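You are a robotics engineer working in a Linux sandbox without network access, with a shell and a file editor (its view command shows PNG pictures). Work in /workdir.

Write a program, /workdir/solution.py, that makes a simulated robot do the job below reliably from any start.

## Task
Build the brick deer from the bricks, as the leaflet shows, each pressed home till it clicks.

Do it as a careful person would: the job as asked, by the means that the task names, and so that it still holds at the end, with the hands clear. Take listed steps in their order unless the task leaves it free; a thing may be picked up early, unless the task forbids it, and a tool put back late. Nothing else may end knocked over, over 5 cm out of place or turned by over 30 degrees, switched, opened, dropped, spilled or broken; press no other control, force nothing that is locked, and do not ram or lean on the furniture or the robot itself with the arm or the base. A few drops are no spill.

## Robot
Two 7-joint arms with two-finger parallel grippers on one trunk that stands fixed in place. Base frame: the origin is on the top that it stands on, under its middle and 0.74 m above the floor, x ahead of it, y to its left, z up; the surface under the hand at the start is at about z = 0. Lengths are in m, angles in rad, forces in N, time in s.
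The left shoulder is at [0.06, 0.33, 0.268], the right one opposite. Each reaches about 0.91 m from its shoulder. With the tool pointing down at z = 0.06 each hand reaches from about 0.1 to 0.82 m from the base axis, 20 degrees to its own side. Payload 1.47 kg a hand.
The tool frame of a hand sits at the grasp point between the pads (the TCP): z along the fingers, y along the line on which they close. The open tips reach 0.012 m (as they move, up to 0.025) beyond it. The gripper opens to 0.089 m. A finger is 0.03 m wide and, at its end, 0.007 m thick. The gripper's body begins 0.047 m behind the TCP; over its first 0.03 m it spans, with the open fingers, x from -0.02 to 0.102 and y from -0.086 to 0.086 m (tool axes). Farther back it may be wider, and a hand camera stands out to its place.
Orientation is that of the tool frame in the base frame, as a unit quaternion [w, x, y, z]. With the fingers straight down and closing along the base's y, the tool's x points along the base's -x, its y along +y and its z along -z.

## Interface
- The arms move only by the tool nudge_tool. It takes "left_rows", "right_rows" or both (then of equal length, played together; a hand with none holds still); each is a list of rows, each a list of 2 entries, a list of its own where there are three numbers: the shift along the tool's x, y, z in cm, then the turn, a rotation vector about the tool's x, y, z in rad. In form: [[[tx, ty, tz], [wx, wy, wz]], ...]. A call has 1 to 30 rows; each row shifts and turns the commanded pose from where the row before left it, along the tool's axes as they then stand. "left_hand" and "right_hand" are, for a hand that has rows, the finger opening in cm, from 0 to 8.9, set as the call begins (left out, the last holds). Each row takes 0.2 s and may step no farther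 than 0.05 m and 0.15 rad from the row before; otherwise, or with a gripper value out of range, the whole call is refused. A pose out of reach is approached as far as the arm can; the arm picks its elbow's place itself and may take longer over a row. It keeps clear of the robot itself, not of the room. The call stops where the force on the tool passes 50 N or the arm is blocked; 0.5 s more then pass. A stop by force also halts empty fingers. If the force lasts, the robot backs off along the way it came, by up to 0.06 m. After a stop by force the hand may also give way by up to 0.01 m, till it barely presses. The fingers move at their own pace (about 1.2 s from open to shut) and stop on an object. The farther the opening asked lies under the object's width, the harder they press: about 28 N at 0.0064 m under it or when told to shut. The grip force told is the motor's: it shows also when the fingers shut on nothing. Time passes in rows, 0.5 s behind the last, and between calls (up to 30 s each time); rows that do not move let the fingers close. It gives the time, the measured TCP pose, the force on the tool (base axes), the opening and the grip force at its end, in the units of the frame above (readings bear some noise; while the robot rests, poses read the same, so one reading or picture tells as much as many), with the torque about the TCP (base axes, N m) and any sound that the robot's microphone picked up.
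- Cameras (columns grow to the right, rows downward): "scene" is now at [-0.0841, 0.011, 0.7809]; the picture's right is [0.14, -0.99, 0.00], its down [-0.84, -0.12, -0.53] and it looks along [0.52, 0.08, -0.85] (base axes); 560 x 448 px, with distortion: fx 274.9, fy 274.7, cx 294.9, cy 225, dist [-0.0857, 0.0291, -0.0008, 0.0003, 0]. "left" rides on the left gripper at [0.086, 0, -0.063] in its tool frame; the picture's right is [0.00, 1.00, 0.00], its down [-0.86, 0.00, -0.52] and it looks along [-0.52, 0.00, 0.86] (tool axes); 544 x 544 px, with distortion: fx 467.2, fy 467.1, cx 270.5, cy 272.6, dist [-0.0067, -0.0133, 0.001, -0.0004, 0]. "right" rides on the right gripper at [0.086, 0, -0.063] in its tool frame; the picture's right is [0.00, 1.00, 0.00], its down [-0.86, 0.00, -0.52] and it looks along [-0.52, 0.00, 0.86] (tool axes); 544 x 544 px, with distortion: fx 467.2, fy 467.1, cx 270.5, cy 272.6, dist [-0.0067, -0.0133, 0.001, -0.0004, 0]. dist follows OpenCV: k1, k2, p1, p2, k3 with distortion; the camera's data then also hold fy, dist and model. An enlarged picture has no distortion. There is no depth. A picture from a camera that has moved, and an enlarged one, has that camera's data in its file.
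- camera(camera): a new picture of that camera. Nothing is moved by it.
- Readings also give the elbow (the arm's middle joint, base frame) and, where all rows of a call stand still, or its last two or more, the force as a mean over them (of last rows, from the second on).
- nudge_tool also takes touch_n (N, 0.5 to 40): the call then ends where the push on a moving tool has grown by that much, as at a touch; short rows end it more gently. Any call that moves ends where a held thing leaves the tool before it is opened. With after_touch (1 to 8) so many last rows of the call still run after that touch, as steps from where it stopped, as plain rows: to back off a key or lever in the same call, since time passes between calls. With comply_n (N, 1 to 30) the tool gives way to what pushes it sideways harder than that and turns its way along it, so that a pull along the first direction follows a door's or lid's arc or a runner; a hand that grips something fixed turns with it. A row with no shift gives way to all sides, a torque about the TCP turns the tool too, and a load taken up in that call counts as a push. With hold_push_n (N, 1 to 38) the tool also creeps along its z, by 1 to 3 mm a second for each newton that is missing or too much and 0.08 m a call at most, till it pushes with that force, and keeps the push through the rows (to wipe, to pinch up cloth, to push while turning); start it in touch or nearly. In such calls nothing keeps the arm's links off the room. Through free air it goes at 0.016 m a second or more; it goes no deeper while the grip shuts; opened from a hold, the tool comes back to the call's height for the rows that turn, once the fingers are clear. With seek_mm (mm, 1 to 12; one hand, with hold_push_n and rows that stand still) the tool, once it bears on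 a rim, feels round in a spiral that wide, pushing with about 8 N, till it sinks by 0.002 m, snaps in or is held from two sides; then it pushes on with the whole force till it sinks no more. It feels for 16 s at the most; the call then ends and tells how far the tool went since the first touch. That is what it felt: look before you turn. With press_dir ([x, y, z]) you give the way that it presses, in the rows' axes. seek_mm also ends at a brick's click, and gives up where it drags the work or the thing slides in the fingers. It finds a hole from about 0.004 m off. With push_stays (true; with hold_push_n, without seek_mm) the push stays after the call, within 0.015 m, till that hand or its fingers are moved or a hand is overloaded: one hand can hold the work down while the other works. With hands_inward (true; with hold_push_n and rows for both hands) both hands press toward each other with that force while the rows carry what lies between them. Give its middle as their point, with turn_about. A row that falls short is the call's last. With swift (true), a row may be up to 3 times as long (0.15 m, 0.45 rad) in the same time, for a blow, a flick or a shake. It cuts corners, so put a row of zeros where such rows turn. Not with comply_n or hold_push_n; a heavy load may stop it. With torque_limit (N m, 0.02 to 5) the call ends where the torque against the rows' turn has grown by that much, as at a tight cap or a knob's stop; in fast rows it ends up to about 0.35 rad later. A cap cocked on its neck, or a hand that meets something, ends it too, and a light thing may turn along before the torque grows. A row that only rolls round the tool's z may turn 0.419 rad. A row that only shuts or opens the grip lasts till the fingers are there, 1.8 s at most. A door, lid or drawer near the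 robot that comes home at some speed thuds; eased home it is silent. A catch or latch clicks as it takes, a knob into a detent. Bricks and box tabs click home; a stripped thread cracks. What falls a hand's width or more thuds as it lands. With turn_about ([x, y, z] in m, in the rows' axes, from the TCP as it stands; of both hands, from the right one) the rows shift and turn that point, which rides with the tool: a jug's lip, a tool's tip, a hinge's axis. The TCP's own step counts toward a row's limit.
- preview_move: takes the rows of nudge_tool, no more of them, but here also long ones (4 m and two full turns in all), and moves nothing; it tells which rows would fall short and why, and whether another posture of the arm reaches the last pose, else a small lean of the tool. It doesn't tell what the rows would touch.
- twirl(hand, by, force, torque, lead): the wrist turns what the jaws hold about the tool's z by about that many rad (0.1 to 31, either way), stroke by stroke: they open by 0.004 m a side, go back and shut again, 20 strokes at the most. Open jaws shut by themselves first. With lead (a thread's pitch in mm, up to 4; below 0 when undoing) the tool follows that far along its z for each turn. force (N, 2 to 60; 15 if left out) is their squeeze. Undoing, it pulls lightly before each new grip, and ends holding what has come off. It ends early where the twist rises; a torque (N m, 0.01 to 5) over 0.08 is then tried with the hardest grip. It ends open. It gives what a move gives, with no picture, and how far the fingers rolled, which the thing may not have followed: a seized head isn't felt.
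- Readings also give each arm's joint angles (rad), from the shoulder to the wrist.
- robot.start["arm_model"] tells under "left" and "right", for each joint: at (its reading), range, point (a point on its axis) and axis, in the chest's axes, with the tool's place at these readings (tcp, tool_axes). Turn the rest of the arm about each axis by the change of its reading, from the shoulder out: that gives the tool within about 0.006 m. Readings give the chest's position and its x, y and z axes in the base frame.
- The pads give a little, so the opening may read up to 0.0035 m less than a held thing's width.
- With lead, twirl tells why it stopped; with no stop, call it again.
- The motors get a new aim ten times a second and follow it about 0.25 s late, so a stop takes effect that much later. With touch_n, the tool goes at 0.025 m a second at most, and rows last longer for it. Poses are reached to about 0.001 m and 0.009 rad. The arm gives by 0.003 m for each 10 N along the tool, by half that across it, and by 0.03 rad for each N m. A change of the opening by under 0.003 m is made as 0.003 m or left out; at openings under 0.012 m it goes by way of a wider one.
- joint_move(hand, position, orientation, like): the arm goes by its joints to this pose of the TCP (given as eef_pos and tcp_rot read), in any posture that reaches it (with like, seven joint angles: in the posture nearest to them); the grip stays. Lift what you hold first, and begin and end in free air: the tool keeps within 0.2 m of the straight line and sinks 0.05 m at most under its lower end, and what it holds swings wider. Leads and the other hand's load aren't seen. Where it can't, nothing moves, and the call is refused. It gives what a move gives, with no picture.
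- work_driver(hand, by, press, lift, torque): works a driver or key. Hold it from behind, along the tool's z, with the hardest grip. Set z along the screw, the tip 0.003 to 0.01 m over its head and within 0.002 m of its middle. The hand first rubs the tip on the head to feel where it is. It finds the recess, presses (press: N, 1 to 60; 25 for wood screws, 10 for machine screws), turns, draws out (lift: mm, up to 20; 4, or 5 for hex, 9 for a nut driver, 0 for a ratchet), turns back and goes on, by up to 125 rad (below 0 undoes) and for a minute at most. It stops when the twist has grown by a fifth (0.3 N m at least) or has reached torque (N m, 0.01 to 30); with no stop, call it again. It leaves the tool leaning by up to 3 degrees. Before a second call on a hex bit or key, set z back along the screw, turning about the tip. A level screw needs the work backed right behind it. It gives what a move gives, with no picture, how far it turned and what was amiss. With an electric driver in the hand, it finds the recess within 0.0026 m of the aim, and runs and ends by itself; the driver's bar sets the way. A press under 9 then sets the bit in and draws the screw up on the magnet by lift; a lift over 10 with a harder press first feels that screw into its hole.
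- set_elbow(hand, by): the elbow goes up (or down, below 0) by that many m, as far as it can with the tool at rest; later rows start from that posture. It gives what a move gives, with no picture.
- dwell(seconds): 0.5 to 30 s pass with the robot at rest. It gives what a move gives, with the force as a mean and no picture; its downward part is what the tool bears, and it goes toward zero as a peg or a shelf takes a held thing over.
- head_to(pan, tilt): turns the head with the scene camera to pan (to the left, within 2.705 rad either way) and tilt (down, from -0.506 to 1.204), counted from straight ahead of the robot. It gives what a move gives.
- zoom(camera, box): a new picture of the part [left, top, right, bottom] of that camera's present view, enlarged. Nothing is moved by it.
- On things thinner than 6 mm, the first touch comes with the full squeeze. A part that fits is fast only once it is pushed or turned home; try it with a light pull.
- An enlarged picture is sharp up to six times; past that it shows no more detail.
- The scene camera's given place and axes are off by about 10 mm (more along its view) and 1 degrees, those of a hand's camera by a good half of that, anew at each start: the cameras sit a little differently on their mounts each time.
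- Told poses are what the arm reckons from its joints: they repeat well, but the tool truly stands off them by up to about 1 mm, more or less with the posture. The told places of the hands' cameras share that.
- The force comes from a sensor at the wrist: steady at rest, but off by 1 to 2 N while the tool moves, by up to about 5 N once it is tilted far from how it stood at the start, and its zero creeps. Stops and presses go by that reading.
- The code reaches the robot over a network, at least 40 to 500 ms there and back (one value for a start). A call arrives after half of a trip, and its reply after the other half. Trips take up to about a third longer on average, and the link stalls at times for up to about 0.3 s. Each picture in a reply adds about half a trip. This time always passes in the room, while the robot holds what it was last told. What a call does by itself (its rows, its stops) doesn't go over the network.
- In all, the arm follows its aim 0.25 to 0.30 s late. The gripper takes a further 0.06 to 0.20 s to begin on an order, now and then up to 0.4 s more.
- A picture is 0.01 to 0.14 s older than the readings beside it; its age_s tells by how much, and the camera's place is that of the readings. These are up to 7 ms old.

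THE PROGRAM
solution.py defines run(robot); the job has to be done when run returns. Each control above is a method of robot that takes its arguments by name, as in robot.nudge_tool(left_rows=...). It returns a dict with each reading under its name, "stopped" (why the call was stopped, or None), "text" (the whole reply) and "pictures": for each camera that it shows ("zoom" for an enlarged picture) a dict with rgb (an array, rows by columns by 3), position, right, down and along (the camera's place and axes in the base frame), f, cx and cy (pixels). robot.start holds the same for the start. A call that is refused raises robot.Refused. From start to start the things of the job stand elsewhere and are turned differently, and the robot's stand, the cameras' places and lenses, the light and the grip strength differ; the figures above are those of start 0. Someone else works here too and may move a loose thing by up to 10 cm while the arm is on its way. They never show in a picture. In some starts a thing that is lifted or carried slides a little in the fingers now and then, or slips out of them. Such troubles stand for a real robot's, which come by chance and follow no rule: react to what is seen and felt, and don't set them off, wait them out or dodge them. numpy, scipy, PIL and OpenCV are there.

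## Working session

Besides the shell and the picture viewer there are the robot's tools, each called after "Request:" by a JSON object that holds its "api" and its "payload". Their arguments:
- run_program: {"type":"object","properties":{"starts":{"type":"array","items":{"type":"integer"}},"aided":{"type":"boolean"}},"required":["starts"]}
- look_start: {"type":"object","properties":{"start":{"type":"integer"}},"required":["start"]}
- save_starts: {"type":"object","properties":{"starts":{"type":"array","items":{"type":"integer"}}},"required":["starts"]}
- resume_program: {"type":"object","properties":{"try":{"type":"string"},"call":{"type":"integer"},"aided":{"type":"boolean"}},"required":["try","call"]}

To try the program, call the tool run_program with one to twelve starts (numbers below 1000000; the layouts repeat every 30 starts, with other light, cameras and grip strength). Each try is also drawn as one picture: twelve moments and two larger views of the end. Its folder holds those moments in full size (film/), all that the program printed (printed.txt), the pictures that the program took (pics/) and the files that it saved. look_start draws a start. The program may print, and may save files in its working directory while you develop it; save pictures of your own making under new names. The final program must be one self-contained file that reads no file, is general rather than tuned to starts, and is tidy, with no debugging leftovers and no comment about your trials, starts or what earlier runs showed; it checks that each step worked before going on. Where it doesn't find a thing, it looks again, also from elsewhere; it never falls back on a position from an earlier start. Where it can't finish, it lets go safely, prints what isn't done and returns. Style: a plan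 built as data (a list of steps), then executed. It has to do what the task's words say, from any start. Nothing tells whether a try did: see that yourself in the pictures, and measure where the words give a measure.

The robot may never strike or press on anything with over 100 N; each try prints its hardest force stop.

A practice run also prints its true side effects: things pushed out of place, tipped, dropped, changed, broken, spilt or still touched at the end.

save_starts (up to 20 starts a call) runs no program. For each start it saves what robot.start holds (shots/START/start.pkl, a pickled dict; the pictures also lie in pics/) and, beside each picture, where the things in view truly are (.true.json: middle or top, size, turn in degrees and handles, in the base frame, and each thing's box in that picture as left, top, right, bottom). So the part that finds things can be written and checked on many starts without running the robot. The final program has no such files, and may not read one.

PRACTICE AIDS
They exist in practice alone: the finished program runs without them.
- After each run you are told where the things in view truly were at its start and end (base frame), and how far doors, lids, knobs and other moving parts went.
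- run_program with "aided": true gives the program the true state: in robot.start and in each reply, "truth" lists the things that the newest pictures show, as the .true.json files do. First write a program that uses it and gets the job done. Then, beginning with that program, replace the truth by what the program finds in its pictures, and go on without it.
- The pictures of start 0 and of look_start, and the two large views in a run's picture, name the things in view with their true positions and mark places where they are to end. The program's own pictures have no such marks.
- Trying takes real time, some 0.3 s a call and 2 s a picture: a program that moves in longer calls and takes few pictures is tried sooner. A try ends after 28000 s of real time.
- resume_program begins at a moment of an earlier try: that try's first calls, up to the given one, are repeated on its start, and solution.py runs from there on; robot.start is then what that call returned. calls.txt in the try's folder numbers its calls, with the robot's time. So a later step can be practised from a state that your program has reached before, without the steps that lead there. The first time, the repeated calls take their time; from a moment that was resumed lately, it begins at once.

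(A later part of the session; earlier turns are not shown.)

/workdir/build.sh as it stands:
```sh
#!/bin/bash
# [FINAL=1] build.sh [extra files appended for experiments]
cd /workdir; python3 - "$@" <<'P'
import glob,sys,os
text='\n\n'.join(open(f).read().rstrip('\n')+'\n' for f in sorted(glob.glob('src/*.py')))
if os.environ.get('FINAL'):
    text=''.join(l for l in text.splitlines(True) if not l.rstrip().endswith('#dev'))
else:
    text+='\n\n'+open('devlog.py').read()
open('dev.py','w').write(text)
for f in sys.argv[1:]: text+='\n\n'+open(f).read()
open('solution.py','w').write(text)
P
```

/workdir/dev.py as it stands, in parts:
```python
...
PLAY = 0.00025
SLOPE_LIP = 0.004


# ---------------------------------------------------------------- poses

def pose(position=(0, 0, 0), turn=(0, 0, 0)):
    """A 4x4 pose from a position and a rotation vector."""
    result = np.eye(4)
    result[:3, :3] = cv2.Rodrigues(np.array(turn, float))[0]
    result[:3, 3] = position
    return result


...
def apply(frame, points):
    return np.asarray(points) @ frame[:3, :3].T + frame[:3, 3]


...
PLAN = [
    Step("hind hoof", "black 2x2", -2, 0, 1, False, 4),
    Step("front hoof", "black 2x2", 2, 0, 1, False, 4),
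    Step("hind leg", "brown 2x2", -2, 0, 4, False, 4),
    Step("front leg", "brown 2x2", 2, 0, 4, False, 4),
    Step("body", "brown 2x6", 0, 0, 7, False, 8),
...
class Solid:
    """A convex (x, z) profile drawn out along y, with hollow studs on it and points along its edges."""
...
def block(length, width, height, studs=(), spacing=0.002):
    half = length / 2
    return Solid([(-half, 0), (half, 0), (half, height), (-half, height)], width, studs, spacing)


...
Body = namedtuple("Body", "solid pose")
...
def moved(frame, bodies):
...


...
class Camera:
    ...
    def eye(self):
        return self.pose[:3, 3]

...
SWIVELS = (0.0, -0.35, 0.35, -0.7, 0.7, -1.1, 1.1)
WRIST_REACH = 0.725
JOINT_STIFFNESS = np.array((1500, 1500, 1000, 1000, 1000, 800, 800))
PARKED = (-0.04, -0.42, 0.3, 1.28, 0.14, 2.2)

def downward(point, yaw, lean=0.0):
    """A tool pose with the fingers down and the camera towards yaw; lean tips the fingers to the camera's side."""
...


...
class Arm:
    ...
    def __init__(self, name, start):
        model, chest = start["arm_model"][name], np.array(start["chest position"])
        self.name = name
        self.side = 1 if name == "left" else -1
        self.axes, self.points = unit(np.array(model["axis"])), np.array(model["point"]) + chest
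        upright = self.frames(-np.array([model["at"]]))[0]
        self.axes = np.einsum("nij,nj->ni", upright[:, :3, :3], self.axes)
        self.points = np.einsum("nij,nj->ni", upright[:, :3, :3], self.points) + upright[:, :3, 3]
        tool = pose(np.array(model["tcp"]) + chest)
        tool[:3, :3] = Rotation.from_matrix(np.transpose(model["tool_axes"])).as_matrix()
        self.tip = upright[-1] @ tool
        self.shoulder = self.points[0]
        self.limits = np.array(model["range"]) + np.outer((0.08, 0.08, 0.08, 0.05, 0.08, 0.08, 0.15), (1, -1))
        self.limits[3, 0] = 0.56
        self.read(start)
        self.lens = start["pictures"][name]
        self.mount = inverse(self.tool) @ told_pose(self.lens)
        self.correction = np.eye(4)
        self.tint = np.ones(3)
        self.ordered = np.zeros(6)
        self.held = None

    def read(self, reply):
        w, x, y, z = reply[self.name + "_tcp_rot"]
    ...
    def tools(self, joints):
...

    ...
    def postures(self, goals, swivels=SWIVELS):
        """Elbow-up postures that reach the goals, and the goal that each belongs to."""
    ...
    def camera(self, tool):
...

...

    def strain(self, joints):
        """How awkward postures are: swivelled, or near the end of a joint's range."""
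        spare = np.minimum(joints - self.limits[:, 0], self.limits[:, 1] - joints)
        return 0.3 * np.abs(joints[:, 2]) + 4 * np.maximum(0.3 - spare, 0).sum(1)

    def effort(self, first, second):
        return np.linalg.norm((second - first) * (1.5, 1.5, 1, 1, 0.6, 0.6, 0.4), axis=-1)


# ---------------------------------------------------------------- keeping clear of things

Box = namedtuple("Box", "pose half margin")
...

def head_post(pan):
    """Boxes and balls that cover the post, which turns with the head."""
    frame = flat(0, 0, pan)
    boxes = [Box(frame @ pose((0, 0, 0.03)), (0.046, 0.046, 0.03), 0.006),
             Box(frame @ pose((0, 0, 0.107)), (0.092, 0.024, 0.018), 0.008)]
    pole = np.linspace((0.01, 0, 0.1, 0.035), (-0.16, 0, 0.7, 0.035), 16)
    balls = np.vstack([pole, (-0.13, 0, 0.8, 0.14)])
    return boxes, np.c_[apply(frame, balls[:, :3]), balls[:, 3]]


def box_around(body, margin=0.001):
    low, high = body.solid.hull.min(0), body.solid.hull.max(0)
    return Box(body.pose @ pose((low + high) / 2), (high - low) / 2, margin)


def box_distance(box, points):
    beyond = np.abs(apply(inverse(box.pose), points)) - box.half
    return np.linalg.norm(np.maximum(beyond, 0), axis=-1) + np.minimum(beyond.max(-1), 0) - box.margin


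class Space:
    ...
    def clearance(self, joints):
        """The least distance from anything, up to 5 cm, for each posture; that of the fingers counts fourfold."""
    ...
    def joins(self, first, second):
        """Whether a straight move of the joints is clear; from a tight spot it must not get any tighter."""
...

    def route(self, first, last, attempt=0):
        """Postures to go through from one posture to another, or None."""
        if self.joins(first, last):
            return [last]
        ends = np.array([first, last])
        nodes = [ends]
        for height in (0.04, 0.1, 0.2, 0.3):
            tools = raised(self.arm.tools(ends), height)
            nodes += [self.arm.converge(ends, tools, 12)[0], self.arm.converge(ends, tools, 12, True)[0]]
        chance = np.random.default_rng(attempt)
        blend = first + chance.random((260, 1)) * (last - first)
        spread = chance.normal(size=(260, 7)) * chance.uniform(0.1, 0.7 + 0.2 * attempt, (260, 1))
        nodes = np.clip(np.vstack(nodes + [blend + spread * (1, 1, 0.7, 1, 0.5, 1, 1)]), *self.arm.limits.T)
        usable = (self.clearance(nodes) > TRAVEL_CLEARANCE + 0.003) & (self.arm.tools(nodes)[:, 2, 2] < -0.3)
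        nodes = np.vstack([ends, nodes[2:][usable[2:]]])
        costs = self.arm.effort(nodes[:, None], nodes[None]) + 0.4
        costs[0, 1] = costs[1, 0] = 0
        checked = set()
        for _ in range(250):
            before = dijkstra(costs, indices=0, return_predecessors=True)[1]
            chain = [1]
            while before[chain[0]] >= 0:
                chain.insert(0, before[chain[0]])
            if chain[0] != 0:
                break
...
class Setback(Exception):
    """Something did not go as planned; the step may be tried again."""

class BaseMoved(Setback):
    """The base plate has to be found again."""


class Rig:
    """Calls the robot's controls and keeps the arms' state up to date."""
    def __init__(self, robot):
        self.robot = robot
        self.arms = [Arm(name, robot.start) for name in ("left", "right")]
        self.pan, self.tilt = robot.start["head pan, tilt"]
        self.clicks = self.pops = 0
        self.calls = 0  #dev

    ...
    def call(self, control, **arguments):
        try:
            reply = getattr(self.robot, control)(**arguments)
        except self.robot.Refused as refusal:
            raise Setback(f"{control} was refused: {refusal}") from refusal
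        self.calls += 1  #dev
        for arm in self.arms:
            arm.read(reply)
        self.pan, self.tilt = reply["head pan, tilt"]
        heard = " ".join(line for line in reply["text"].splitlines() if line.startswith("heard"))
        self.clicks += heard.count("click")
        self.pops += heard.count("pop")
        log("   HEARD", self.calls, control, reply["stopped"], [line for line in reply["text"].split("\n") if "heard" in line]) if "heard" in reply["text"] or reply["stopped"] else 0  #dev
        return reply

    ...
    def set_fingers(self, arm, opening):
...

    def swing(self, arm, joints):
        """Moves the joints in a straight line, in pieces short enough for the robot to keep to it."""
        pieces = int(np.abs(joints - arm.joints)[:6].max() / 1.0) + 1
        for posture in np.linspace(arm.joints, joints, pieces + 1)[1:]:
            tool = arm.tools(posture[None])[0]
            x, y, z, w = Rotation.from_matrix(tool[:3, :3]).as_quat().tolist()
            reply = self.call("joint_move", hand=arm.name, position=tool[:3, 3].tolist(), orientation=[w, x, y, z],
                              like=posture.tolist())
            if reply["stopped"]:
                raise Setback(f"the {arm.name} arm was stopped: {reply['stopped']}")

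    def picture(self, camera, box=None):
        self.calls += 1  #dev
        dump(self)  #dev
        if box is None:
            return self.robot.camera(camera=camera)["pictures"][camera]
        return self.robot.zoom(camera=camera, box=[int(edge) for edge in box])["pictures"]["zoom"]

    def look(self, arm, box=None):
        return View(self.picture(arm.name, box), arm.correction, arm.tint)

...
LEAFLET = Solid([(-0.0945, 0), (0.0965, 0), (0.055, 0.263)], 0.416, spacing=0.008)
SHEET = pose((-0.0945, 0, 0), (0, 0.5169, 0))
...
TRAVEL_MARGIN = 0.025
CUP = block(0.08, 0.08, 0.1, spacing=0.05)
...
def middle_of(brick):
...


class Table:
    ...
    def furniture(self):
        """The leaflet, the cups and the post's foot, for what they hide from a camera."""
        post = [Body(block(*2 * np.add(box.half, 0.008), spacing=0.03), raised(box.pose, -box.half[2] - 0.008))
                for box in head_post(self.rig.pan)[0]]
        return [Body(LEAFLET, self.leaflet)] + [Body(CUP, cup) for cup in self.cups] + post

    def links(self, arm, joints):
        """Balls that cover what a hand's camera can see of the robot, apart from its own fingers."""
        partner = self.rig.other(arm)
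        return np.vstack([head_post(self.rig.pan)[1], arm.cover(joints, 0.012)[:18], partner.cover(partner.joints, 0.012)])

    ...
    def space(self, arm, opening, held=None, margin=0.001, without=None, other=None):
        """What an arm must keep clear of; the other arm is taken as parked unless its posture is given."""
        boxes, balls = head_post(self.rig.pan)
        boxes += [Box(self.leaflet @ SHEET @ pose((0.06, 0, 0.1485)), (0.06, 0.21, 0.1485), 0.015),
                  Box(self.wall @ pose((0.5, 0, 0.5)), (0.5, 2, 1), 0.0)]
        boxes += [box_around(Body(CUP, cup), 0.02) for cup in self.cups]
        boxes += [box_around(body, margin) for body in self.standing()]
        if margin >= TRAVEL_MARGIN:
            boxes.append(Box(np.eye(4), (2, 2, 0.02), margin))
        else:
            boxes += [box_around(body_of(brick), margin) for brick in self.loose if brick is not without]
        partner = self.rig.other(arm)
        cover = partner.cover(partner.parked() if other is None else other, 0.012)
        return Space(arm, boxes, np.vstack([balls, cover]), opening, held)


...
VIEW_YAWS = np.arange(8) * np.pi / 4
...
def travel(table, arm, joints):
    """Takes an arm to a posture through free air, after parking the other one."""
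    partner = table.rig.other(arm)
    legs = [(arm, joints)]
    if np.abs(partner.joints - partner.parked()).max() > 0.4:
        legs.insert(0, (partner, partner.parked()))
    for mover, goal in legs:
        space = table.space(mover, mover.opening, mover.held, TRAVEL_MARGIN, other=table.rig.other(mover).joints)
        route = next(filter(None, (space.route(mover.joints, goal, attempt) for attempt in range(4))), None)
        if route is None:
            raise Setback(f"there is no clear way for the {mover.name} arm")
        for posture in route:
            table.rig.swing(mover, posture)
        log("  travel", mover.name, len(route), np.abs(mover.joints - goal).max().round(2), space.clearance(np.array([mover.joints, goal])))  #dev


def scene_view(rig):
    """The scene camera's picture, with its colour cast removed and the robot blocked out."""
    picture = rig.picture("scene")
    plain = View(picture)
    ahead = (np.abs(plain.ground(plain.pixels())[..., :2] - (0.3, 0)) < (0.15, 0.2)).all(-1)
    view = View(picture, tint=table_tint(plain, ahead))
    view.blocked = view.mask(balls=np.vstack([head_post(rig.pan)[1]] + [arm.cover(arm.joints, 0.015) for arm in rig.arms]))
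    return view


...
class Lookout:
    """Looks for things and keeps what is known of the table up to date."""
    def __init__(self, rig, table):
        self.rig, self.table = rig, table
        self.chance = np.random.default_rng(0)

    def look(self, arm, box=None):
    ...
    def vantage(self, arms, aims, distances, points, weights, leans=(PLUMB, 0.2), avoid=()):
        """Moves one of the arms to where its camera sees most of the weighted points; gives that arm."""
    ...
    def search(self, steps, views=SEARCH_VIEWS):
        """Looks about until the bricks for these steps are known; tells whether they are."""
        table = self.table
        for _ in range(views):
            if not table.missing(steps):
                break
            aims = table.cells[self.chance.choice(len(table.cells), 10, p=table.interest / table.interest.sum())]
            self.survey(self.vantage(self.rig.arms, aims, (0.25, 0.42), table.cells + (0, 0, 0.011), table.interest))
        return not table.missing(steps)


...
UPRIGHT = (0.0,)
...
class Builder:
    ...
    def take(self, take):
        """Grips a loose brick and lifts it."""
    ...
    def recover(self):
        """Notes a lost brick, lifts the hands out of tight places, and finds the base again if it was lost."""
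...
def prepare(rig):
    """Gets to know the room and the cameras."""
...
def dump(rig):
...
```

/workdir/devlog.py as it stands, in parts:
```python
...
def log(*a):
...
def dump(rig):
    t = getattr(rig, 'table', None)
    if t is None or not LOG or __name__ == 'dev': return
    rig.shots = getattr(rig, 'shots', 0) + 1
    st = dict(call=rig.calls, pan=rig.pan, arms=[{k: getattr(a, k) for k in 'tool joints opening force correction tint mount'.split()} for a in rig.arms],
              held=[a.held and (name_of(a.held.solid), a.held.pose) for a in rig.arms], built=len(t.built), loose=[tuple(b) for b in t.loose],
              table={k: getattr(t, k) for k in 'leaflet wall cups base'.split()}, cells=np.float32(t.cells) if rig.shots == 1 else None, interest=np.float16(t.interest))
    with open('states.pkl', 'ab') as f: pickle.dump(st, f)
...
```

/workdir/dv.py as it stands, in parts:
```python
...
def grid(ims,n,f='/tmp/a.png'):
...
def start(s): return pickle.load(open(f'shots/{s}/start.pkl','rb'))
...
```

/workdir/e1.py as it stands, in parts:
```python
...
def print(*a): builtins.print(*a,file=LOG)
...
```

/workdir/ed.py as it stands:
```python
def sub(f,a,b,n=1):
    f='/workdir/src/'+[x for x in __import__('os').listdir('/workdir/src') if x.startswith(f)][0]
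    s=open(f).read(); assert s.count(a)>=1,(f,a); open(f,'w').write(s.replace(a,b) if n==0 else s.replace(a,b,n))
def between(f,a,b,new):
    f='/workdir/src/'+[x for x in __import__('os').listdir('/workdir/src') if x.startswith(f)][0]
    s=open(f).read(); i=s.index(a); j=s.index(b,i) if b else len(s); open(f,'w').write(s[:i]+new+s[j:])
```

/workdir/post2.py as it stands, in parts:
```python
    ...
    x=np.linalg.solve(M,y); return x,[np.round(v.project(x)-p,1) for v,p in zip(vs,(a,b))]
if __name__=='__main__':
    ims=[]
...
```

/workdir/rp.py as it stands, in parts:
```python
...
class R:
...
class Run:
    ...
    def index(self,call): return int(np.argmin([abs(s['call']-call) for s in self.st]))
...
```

```bash
cd /workdir && python3 - <<'E'
from ed import *
# post
between('40','def head_post(pan):','def box_around','')
sub('40','''def box_distance(box, points):''','''# The head's post: a round foot, a bracket on it, and a pole that leans back up to the head.
FOOT = Body(Solid([(0.054 * np.cos(a), 0.054 * np.sin(a)) for a in np.arange(12) * np.pi / 6], 0.066, spacing=0.05),
            pose((0, 0, 0.033), (np.pi / 2, 0, 0)))
BRACKET = Body(block(0.19, 0.058, 0.022, spacing=0.03), pose((-0.016, 0, 0.089)))
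POST_BOXES = [Box(np.eye(4), (0, 0, 0.045), 0.054), box_around(BRACKET, 0.003)]
POLE = np.vstack([(0, 0, 0.075, 0.036), np.linspace((0, 0, 0.107, 0.03), (-0.165, 0, 0.7, 0.03), 24), (-0.13, 0, 0.8, 0.14)])


def box_distance(box, points):''')
between('60','        """The leaflet, the cups and the post','    def links','''        """The leaflet, the cups and the post, for what they hide from a camera."""
        return [Body(LEAFLET, self.leaflet), FOOT, BRACKET] + [Body(CUP, cup) for cup in self.cups]

''')
sub('60','head_post(self.rig.pan)[1]','POLE')
between('60','        boxes, balls = head_post','        boxes += [box_around(Body(CUP','''        boxes = POST_BOXES + [Box(self.leaflet @ SHEET @ pose((0.06, 0, 0.1485)), (0.06, 0.21, 0.1485), 0.015),
                              Box(self.wall @ pose((0.5, 0, 0.5)), (0.5, 2, 1), 0.0)]
''')
sub('60','np.vstack([balls, cover])','np.vstack([POLE, cover])')
sub('65','head_post(rig.pan)[1]','POLE')
sub('45','        self.pan, self.tilt = robot.start["head pan, tilt"]\n','')
sub('45','        self.pan, self.tilt = reply["head pan, tilt"]\n','')
# chance and unrest
sub('10','SLOPE_LIP = 0.004\n','SLOPE_LIP = 0.004\n\nCHANCE = np.random.default_rng(0)\n')
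sub('40','        self.held = None\n','        self.held = None\n        self.unrest = 0.0\n')
between('40','    def strain(self','    def effort','''    def strain(self, joints):
        """How awkward postures are: swivelled, with a straight wrist, or near the end of a joint's range.

        After setbacks chance has a share in it, so that the same choice is not made over and over.
        """
        spare = np.minimum(joints - self.limits[:, 0], self.limits[:, 1] - joints)
        return (0.3 * np.abs(joints[:, 2]) + 4 * np.maximum(0.3 - spare, 0).sum(1)
                + 3 * np.maximum(BENT_WRIST - joints[:, 5], 0) + self.unrest * CHANCE.random(len(joints)))

''')
sub('40','WRIST_REACH = 0.725\n','WRIST_REACH = 0.725\nBENT_WRIST = 0.4\n')
sub('40','''    def route(self, first, last, attempt=0):
        """Postures to go through from one posture to another, or None."""
        if self.joins(first, last):''','''    def route(self, first, last, attempt):
        """Postures to go through from one posture to another, or None; later attempts go farther round."""
        if not attempt and self.joins(first, last):''')
sub('40','        chance = np.random.default_rng(attempt)\n','')
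sub('40','chance.','CHANCE.',0)
sub('40','''        nodes = np.vstack([ends, nodes[2:][usable[2:]]])
        costs = self.arm.effort(nodes[:, None], nodes[None]) + 0.4
''','''        usable &= nodes[:, 5] > min(BENT_WRIST, ends[:, 5].max())
        nodes = np.vstack([ends, nodes[2:][usable[2:]]])
        costs = self.arm.effort(nodes[:, None], nodes[None]) + 0.4 + 0.5 * attempt * CHANCE.random(len(nodes))
''')
sub('65','        self.chance = np.random.default_rng(0)\n','')
sub('65','self.chance.','CHANCE.')
between('65','        route = next(filter(None','        log("  travel"','''        for attempt in range(6):
            route = space.route(mover.joints, goal, attempt)
            if route is not None and all(table.rig.swing(mover, posture) for posture in route):
                break
        else:
            raise Setback(f"there is no clear way for the {mover.name} arm")
''')
sub('45','''class BaseMoved''','''class Refusal(Setback):
    """The robot has refused a call and not moved."""


class BaseMoved''')
sub('45','raise Setback(f"{control} was refused','raise Refusal(f"{control} was refused')
between('45','    def swing(','    def picture','''    def swing(self, arm, joints):
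        """Moves the joints in a straight line, in pieces short enough for the robot to keep to it.

        Tells whether the robot took that way.
        """
        pieces = int(np.abs(joints - arm.joints)[:6].max()) + 1
        for posture in np.linspace(arm.joints, joints, pieces + 1)[1:]:
            tool = arm.tools(posture[None])[0]
            x, y, z, w = Rotation.from_matrix(tool[:3, :3]).as_quat().tolist()
            try:
                reply = self.call("joint_move", hand=arm.name, position=tool[:3, 3].tolist(),
                                  orientation=[w, x, y, z], like=posture.tolist())
            except Refusal:
                log("REFUSED", arm.joints, posture, tool[:3, 3])  #dev
                return False
            if reply["stopped"]:
                raise Setback(f"the {arm.name} arm was stopped: {reply['stopped']}")
        return True

''')
E
sed -i 's/ pan=rig.pan,//; s/; rig.pan = st\[.pan.\]//' devlog.py; ./build.sh; grep -h "heard" runs/023*/log.txt | sed 's/.*\[/[/' | sort | uniq -c; python3 t6.py 10 11; python3 t6.py 17 18
```

```text
     90 ['heard: click']
      2 ['heard: click, pop']
      1 ['heard: pop']
      1 ['heard: thud']
10 14 rlrllr++r+rrl+ rllllr++r+rrl+ [ 0.4  -0.14] 5.6
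17 14 rllrl+lr++lrr+ rlrll+lr++rrr+ [ 0.4  -0.08] 5.8
```

```bash
cd /workdir && cat > e_drop.py <<'E'
def run(robot):
    rig = Rig(robot)
    b = prepare(rig); table, lookout, planner = b.table, b.lookout, b.planner
    lookout.search(PLAN, 10)
    Lookout.green_misfit = lambda *a: 0
    rng = np.random.default_rng(int(robot.start["head pan, tilt"][0] * 1000) % 1000)
    order = list(table.loose); rng.shuffle(order := [[x] for x in order]); order = [x[0] for x in order]
    truths = []
    for n, old in enumerate(order):
        try:
            b.recover()
            brick = next((x for x in table.loose if x.kind == old.kind and np.linalg.norm(middle_of(x) - middle_of(old)) < 0.02), None)
            takes = planner.takes(brick, UPRIGHT) if brick else []
            if not takes: continue
            b.take(takes[0]); arm = takes[0].arm
            place = middle_of(brick)
            if n >= len(order) - 5:
                place = apply(table.base, [(0.04, 0.0, 0), (-0.04, 0.045, 0), (-0.075, -0.01, 0), (0.02, -0.05, 0), (-0.02, 0, 0)][len(order) - 1 - n])
            lean = rng.choice([0.0, 0.9, 1.2, 1.2, 1.5])
            goals = [downward((place[0], place[1], rng.uniform(0.09, 0.13)), yaw, lean) for yaw in VIEW_YAWS]
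            joints, which = arm.postures(goals)
            joints = joints[table.space(arm, arm.opening, arm.held, TRAVEL_MARGIN).clearance(joints) > 0.015] if len(joints) else joints
            if len(joints): travel(table, arm, joints[np.argmin(arm.strain(joints) + 0.1 * arm.effort(arm.joints, joints))])
            rig.set_fingers(arm, arm.opening + 0.012); arm.held = None
            log("DROP", brick.kind, place, lean, len(joints), "shot", rig.shots)
            used = []
            for d in (0.42, 0.27, 0.2):
                pts = place * (1, 1, 0) + np.array([(x, y, 0.01) for x in (-.05, .05) for y in (-.05, .05)])
                a = lookout.vantage([arm], [place * (1, 1, 0)], (d,), pts, 1.0, avoid=used); used.append(a.tool)
                rig.picture(a.name)
                truths.append((rig.shots - 1, brick.kind, robot.camera(camera=a.name).get("truth") if d == 0.42 and False else None))
        except Setback as s:
            log("SETBACK", s)
    pickle.dump(truths, open("drops.pkl", "wb"))
E
./build.sh e_drop.py
```

```text
(no output)
```

Request:
{"api": "run_program", "payload": {"starts": [0,29,22]}}

```text
start 0: the program ran to its end; ended at 488 s after 255 calls; force stops 0; side effects: none; picture: runs/025_start0/film.png
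truly, at the start (base frame, m): green base plate middle [0.468, 0.031, 0.005], turned 8.0 degrees; black two-by-two brick middle [0.276, 0.102, 0.012], turned -90.0 degrees; black two-by-two brick middle [0.648, 0.003, 0.012], turned 15.0 degrees; brown two-by-two brick middle [0.197, 0.099, 0.012], turned -179.0 degrees; brown two-by-two brick middle [0.838, -0.197, 0.012], turned 128.0 degrees; brown two-by-six brick middle [0.212, -0.011, 0.012], turned 40.0 degrees; white two-by-two sloped brick middle [0.635, 0.242, 0.012], turned -117.0 degrees; white two-by-two brick middle [0.675, -0.059, 0.012], turned -5.0 degrees; brown two-by-two brick middle [0.614, -0.115, 0.012], turned -20.0 degrees; brown two-by-three brick middle [0.757, -0.084, 0.012], turned -57.0 degrees; brown two-by-four building plate middle [0.5, -0.116, 0.005], turned -19.0 degrees; beige one-by-two brick middle [0.735, -0.012, 0.012], turned -51.0 degrees; beige one-by-two brick middle [0.455, 0.172, 0.012], turned 44.0 degrees; beige one-by-four building plate middle [0.403, -0.161, 0.005], turned 116.0 degrees; beige one-by-four building plate middle [0.743, 0.126, 0.005], turned -24.0 degrees; leaflet middle [0.434, -0.35, 0.133], turned 178.0 degrees
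truly, at the end (base frame, m): green base plate middle [0.468, 0.031, 0.005], turned 8.0 degrees; black two-by-two brick middle [0.277, 0.103, 0.012], turned -89.0 degrees; brown two-by-two brick middle [0.253, 0.052, 0.012], turned 16.0 degrees; brown two-by-six brick middle [0.163, -0.094, 0.012], turned 58.0 degrees; white two-by-two sloped brick middle [0.602, 0.275, 0.012], turned 43.0 degrees; white two-by-two brick middle [0.447, 0.032, 0.022], turned 51.0 degrees; brown two-by-two brick middle [0.5, 0.044, 0.022], turned 140.0 degrees; brown two-by-four building plate middle [0.467, -0.126, 0.016], turned 170.0 degrees; beige one-by-two brick middle [0.735, -0.012, 0.012], turned -51.0 degrees; beige one-by-two brick middle [0.443, 0.193, 0.008], turned -156.0 degrees; beige one-by-four building plate middle [0.481, -0.002, 0.016], turned -35.0 degrees; beige one-by-four building plate middle [0.743, 0.128, 0.005], turned 3.0 degrees; leaflet middle [0.434, -0.35, 0.133], turned 178.0 degrees

start 29: the program ran to its end; ended at 416 s after 254 calls; force stops 0; side effects: none; picture: runs/025_start29/film.png
truly, at the start (base frame, m): green base plate middle [0.535, -0.137, 0.005], turned 86.0 degrees; black two-by-two brick middle [0.204, -0.055, 0.012], turned 20.0 degrees; black two-by-two brick middle [0.534, 0.025, 0.012], turned -13.0 degrees; brown two-by-two brick middle [0.355, -0.137, 0.012], turned -9.0 degrees; brown two-by-two brick middle [0.652, 0.193, 0.012], turned 72.0 degrees; brown two-by-six brick middle [0.392, 0.017, 0.012], turned -10.0 degrees; white two-by-two sloped brick middle [0.675, 0.04, 0.012], turned 74.0 degrees; white two-by-two brick middle [0.731, -0.075, 0.012], turned 117.0 degrees; brown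 two-by-two brick middle [0.823, 0.092, 0.012], turned 56.0 degrees; brown two-by-three brick middle [0.535, 0.122, 0.012], turned 98.0 degrees; brown two-by-four building plate middle [0.423, -0.14, 0.005], turned 129.0 degrees; beige one-by-two brick middle [0.685, -0.189, 0.012], turned -103.0 degrees; beige one-by-two brick middle [0.655, -0.044, 0.012], turned 94.0 degrees; beige one-by-four building plate middle [0.659, -0.132, 0.005], turned -18.0 degrees; beige one-by-four building plate middle [0.866, -0.093, 0.005], turned 119.0 degrees; leaflet middle [0.585, -0.359, 0.133], turned 179.0 degrees
truly, at the end (base frame, m): green base plate middle [0.535, -0.137, 0.005], turned 86.0 degrees; black two-by-two brick middle [0.302, -0.083, 0.012], turned -17.0 degrees; black two-by-two brick middle [0.47, 0.044, 0.016], turned -142.0 degrees; brown two-by-two brick middle [0.49, -0.177, 0.022], turned 47.0 degrees; brown two-by-two brick middle [0.65, 0.28, 0.016], turned -89.0 degrees; brown two-by-six brick middle [0.394, 0.059, 0.012], turned -1.0 degrees; white two-by-two sloped brick middle [0.669, 0.13, 0.016], turned -29.0 degrees; white two-by-two brick middle [0.731, -0.075, 0.012], turned 117.0 degrees; brown two-by-two brick middle [0.823, 0.092, 0.012], turned 56.0 degrees; brown two-by-three brick middle [0.531, -0.157, 0.022], turned 94.0 degrees; brown two-by-four building plate middle [0.599, -0.154, 0.011], turned 147.0 degrees; beige one-by-two brick middle [0.538, -0.097, 0.022], turned -87.0 degrees; beige one-by-two brick middle [0.542, 0.065, 0.012], turned 48.0 degrees; beige one-by-four building plate middle [0.617, -0.073, 0.007], turned 38.0 degrees; leaflet middle [0.585, -0.359, 0.133], turned 179.0 degrees

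start 22: the program ran to its end; ended at 537 s after 309 calls; force stops 0; side effects: none; picture: runs/025_start22/film.png
truly, at the start (base frame, m): green base plate middle [0.355, 0.142, 0.005], turned 141.0 degrees; black two-by-two brick middle [0.365, 0.303, 0.012], turned -22.0 degrees; black two-by-two brick middle [0.483, 0.63, 0.012], turned 156.0 degrees; brown two-by-two brick middle [0.193, -0.138, 0.012], turned 61.0 degrees; brown two-by-two brick middle [0.381, 0.441, 0.012], turned 2.0 degrees; brown two-by-six brick middle [0.048, 0.122, 0.012], turned -41.0 degrees; white two-by-two sloped brick middle [0.677, 0.266, 0.012], turned 21.0 degrees; white two-by-two brick middle [0.65, 0.338, 0.012], turned 69.0 degrees; brown two-by-two brick middle [0.505, 0.205, 0.012], turned -141.0 degrees; brown two-by-three brick middle [0.481, 0.487, 0.012], turned 6.0 degrees; brown two-by-four building plate middle [0.193, 0.2, 0.005], turned 116.0 degrees; beige one-by-two brick middle [0.585, 0.518, 0.012], turned -41.0 degrees; beige one-by-two brick middle [0.25, 0.359, 0.012], turned 15.0 degrees; beige one-by-four building plate middle [0.195, 0.004, 0.005], turned -82.0 degrees; beige one-by-four building plate middle [0.442, 0.384, 0.005], turned 80.0 degrees; leaflet middle [0.517, -0.033, 0.133], turned -136.0 degrees
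truly, at the end (base frame, m):
```

```bash
cd /workdir && cat > drops.py <<'E'
from rp import *
def drops(run):
    r=Run(run); out=[]
    for l in open(r.d+'/log.txt'):
        if l.startswith('DROP'):
            kind=l[5:l.index(' [')]; place=np.array(l[l.index('[')+1:l.index(']')].split(),float); w=l.split()
            out.append((r,kind,place,float(w[-4]),int(w[-1])))
    return out
if __name__=='__main__':
    ims=[]
    for run in sys.argv[1:]:
        for r,kind,place,lean,shot in drops(run):
            im=cv2.imread(r.fs[min(shot+1,len(r.fs)-1)])[60:420,92:452]; im=cv2.resize(im,(270,270),interpolation=cv2.INTER_AREA)
            cv2.putText(im,f'{r.s} {kind} {lean} #{shot}',(3,12),0,.42,(0,255,255)); ims.append(im)
    grid(ims,6); print(len(ims))
E
python3 drops.py runs/025_start{0,29,22}; grep -h "SETBACK\|REFUSED" runs/025*/log.txt
```

```text
33
REFUSED [1.07  0.311 0.023 2.007 0.173 1.239 0.103] [ 0.8002  0.889   0.      1.544   0.8954  1.9806 -2.6072] [0.1962 0.0979 0.1198]
SETBACK the way down is not clear
REFUSED [1.482 0.082 0.094 2.168 0.216 1.044 1.145] [ 1.2245  0.3518  0.      2.094   0.8855  1.259  -2.4554] [0.0489 0.122  0.1123]
REFUSED [1.482 0.082 0.094 2.168 0.216 1.044 1.145] [ 1.1827  0.2826 -0.0009  2.144   0.758   1.2354 -2.1385] [0.08   0.0957 0.1124]
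SETBACK the left hand was stopped on its way down
SETBACK the way down is not clear
```

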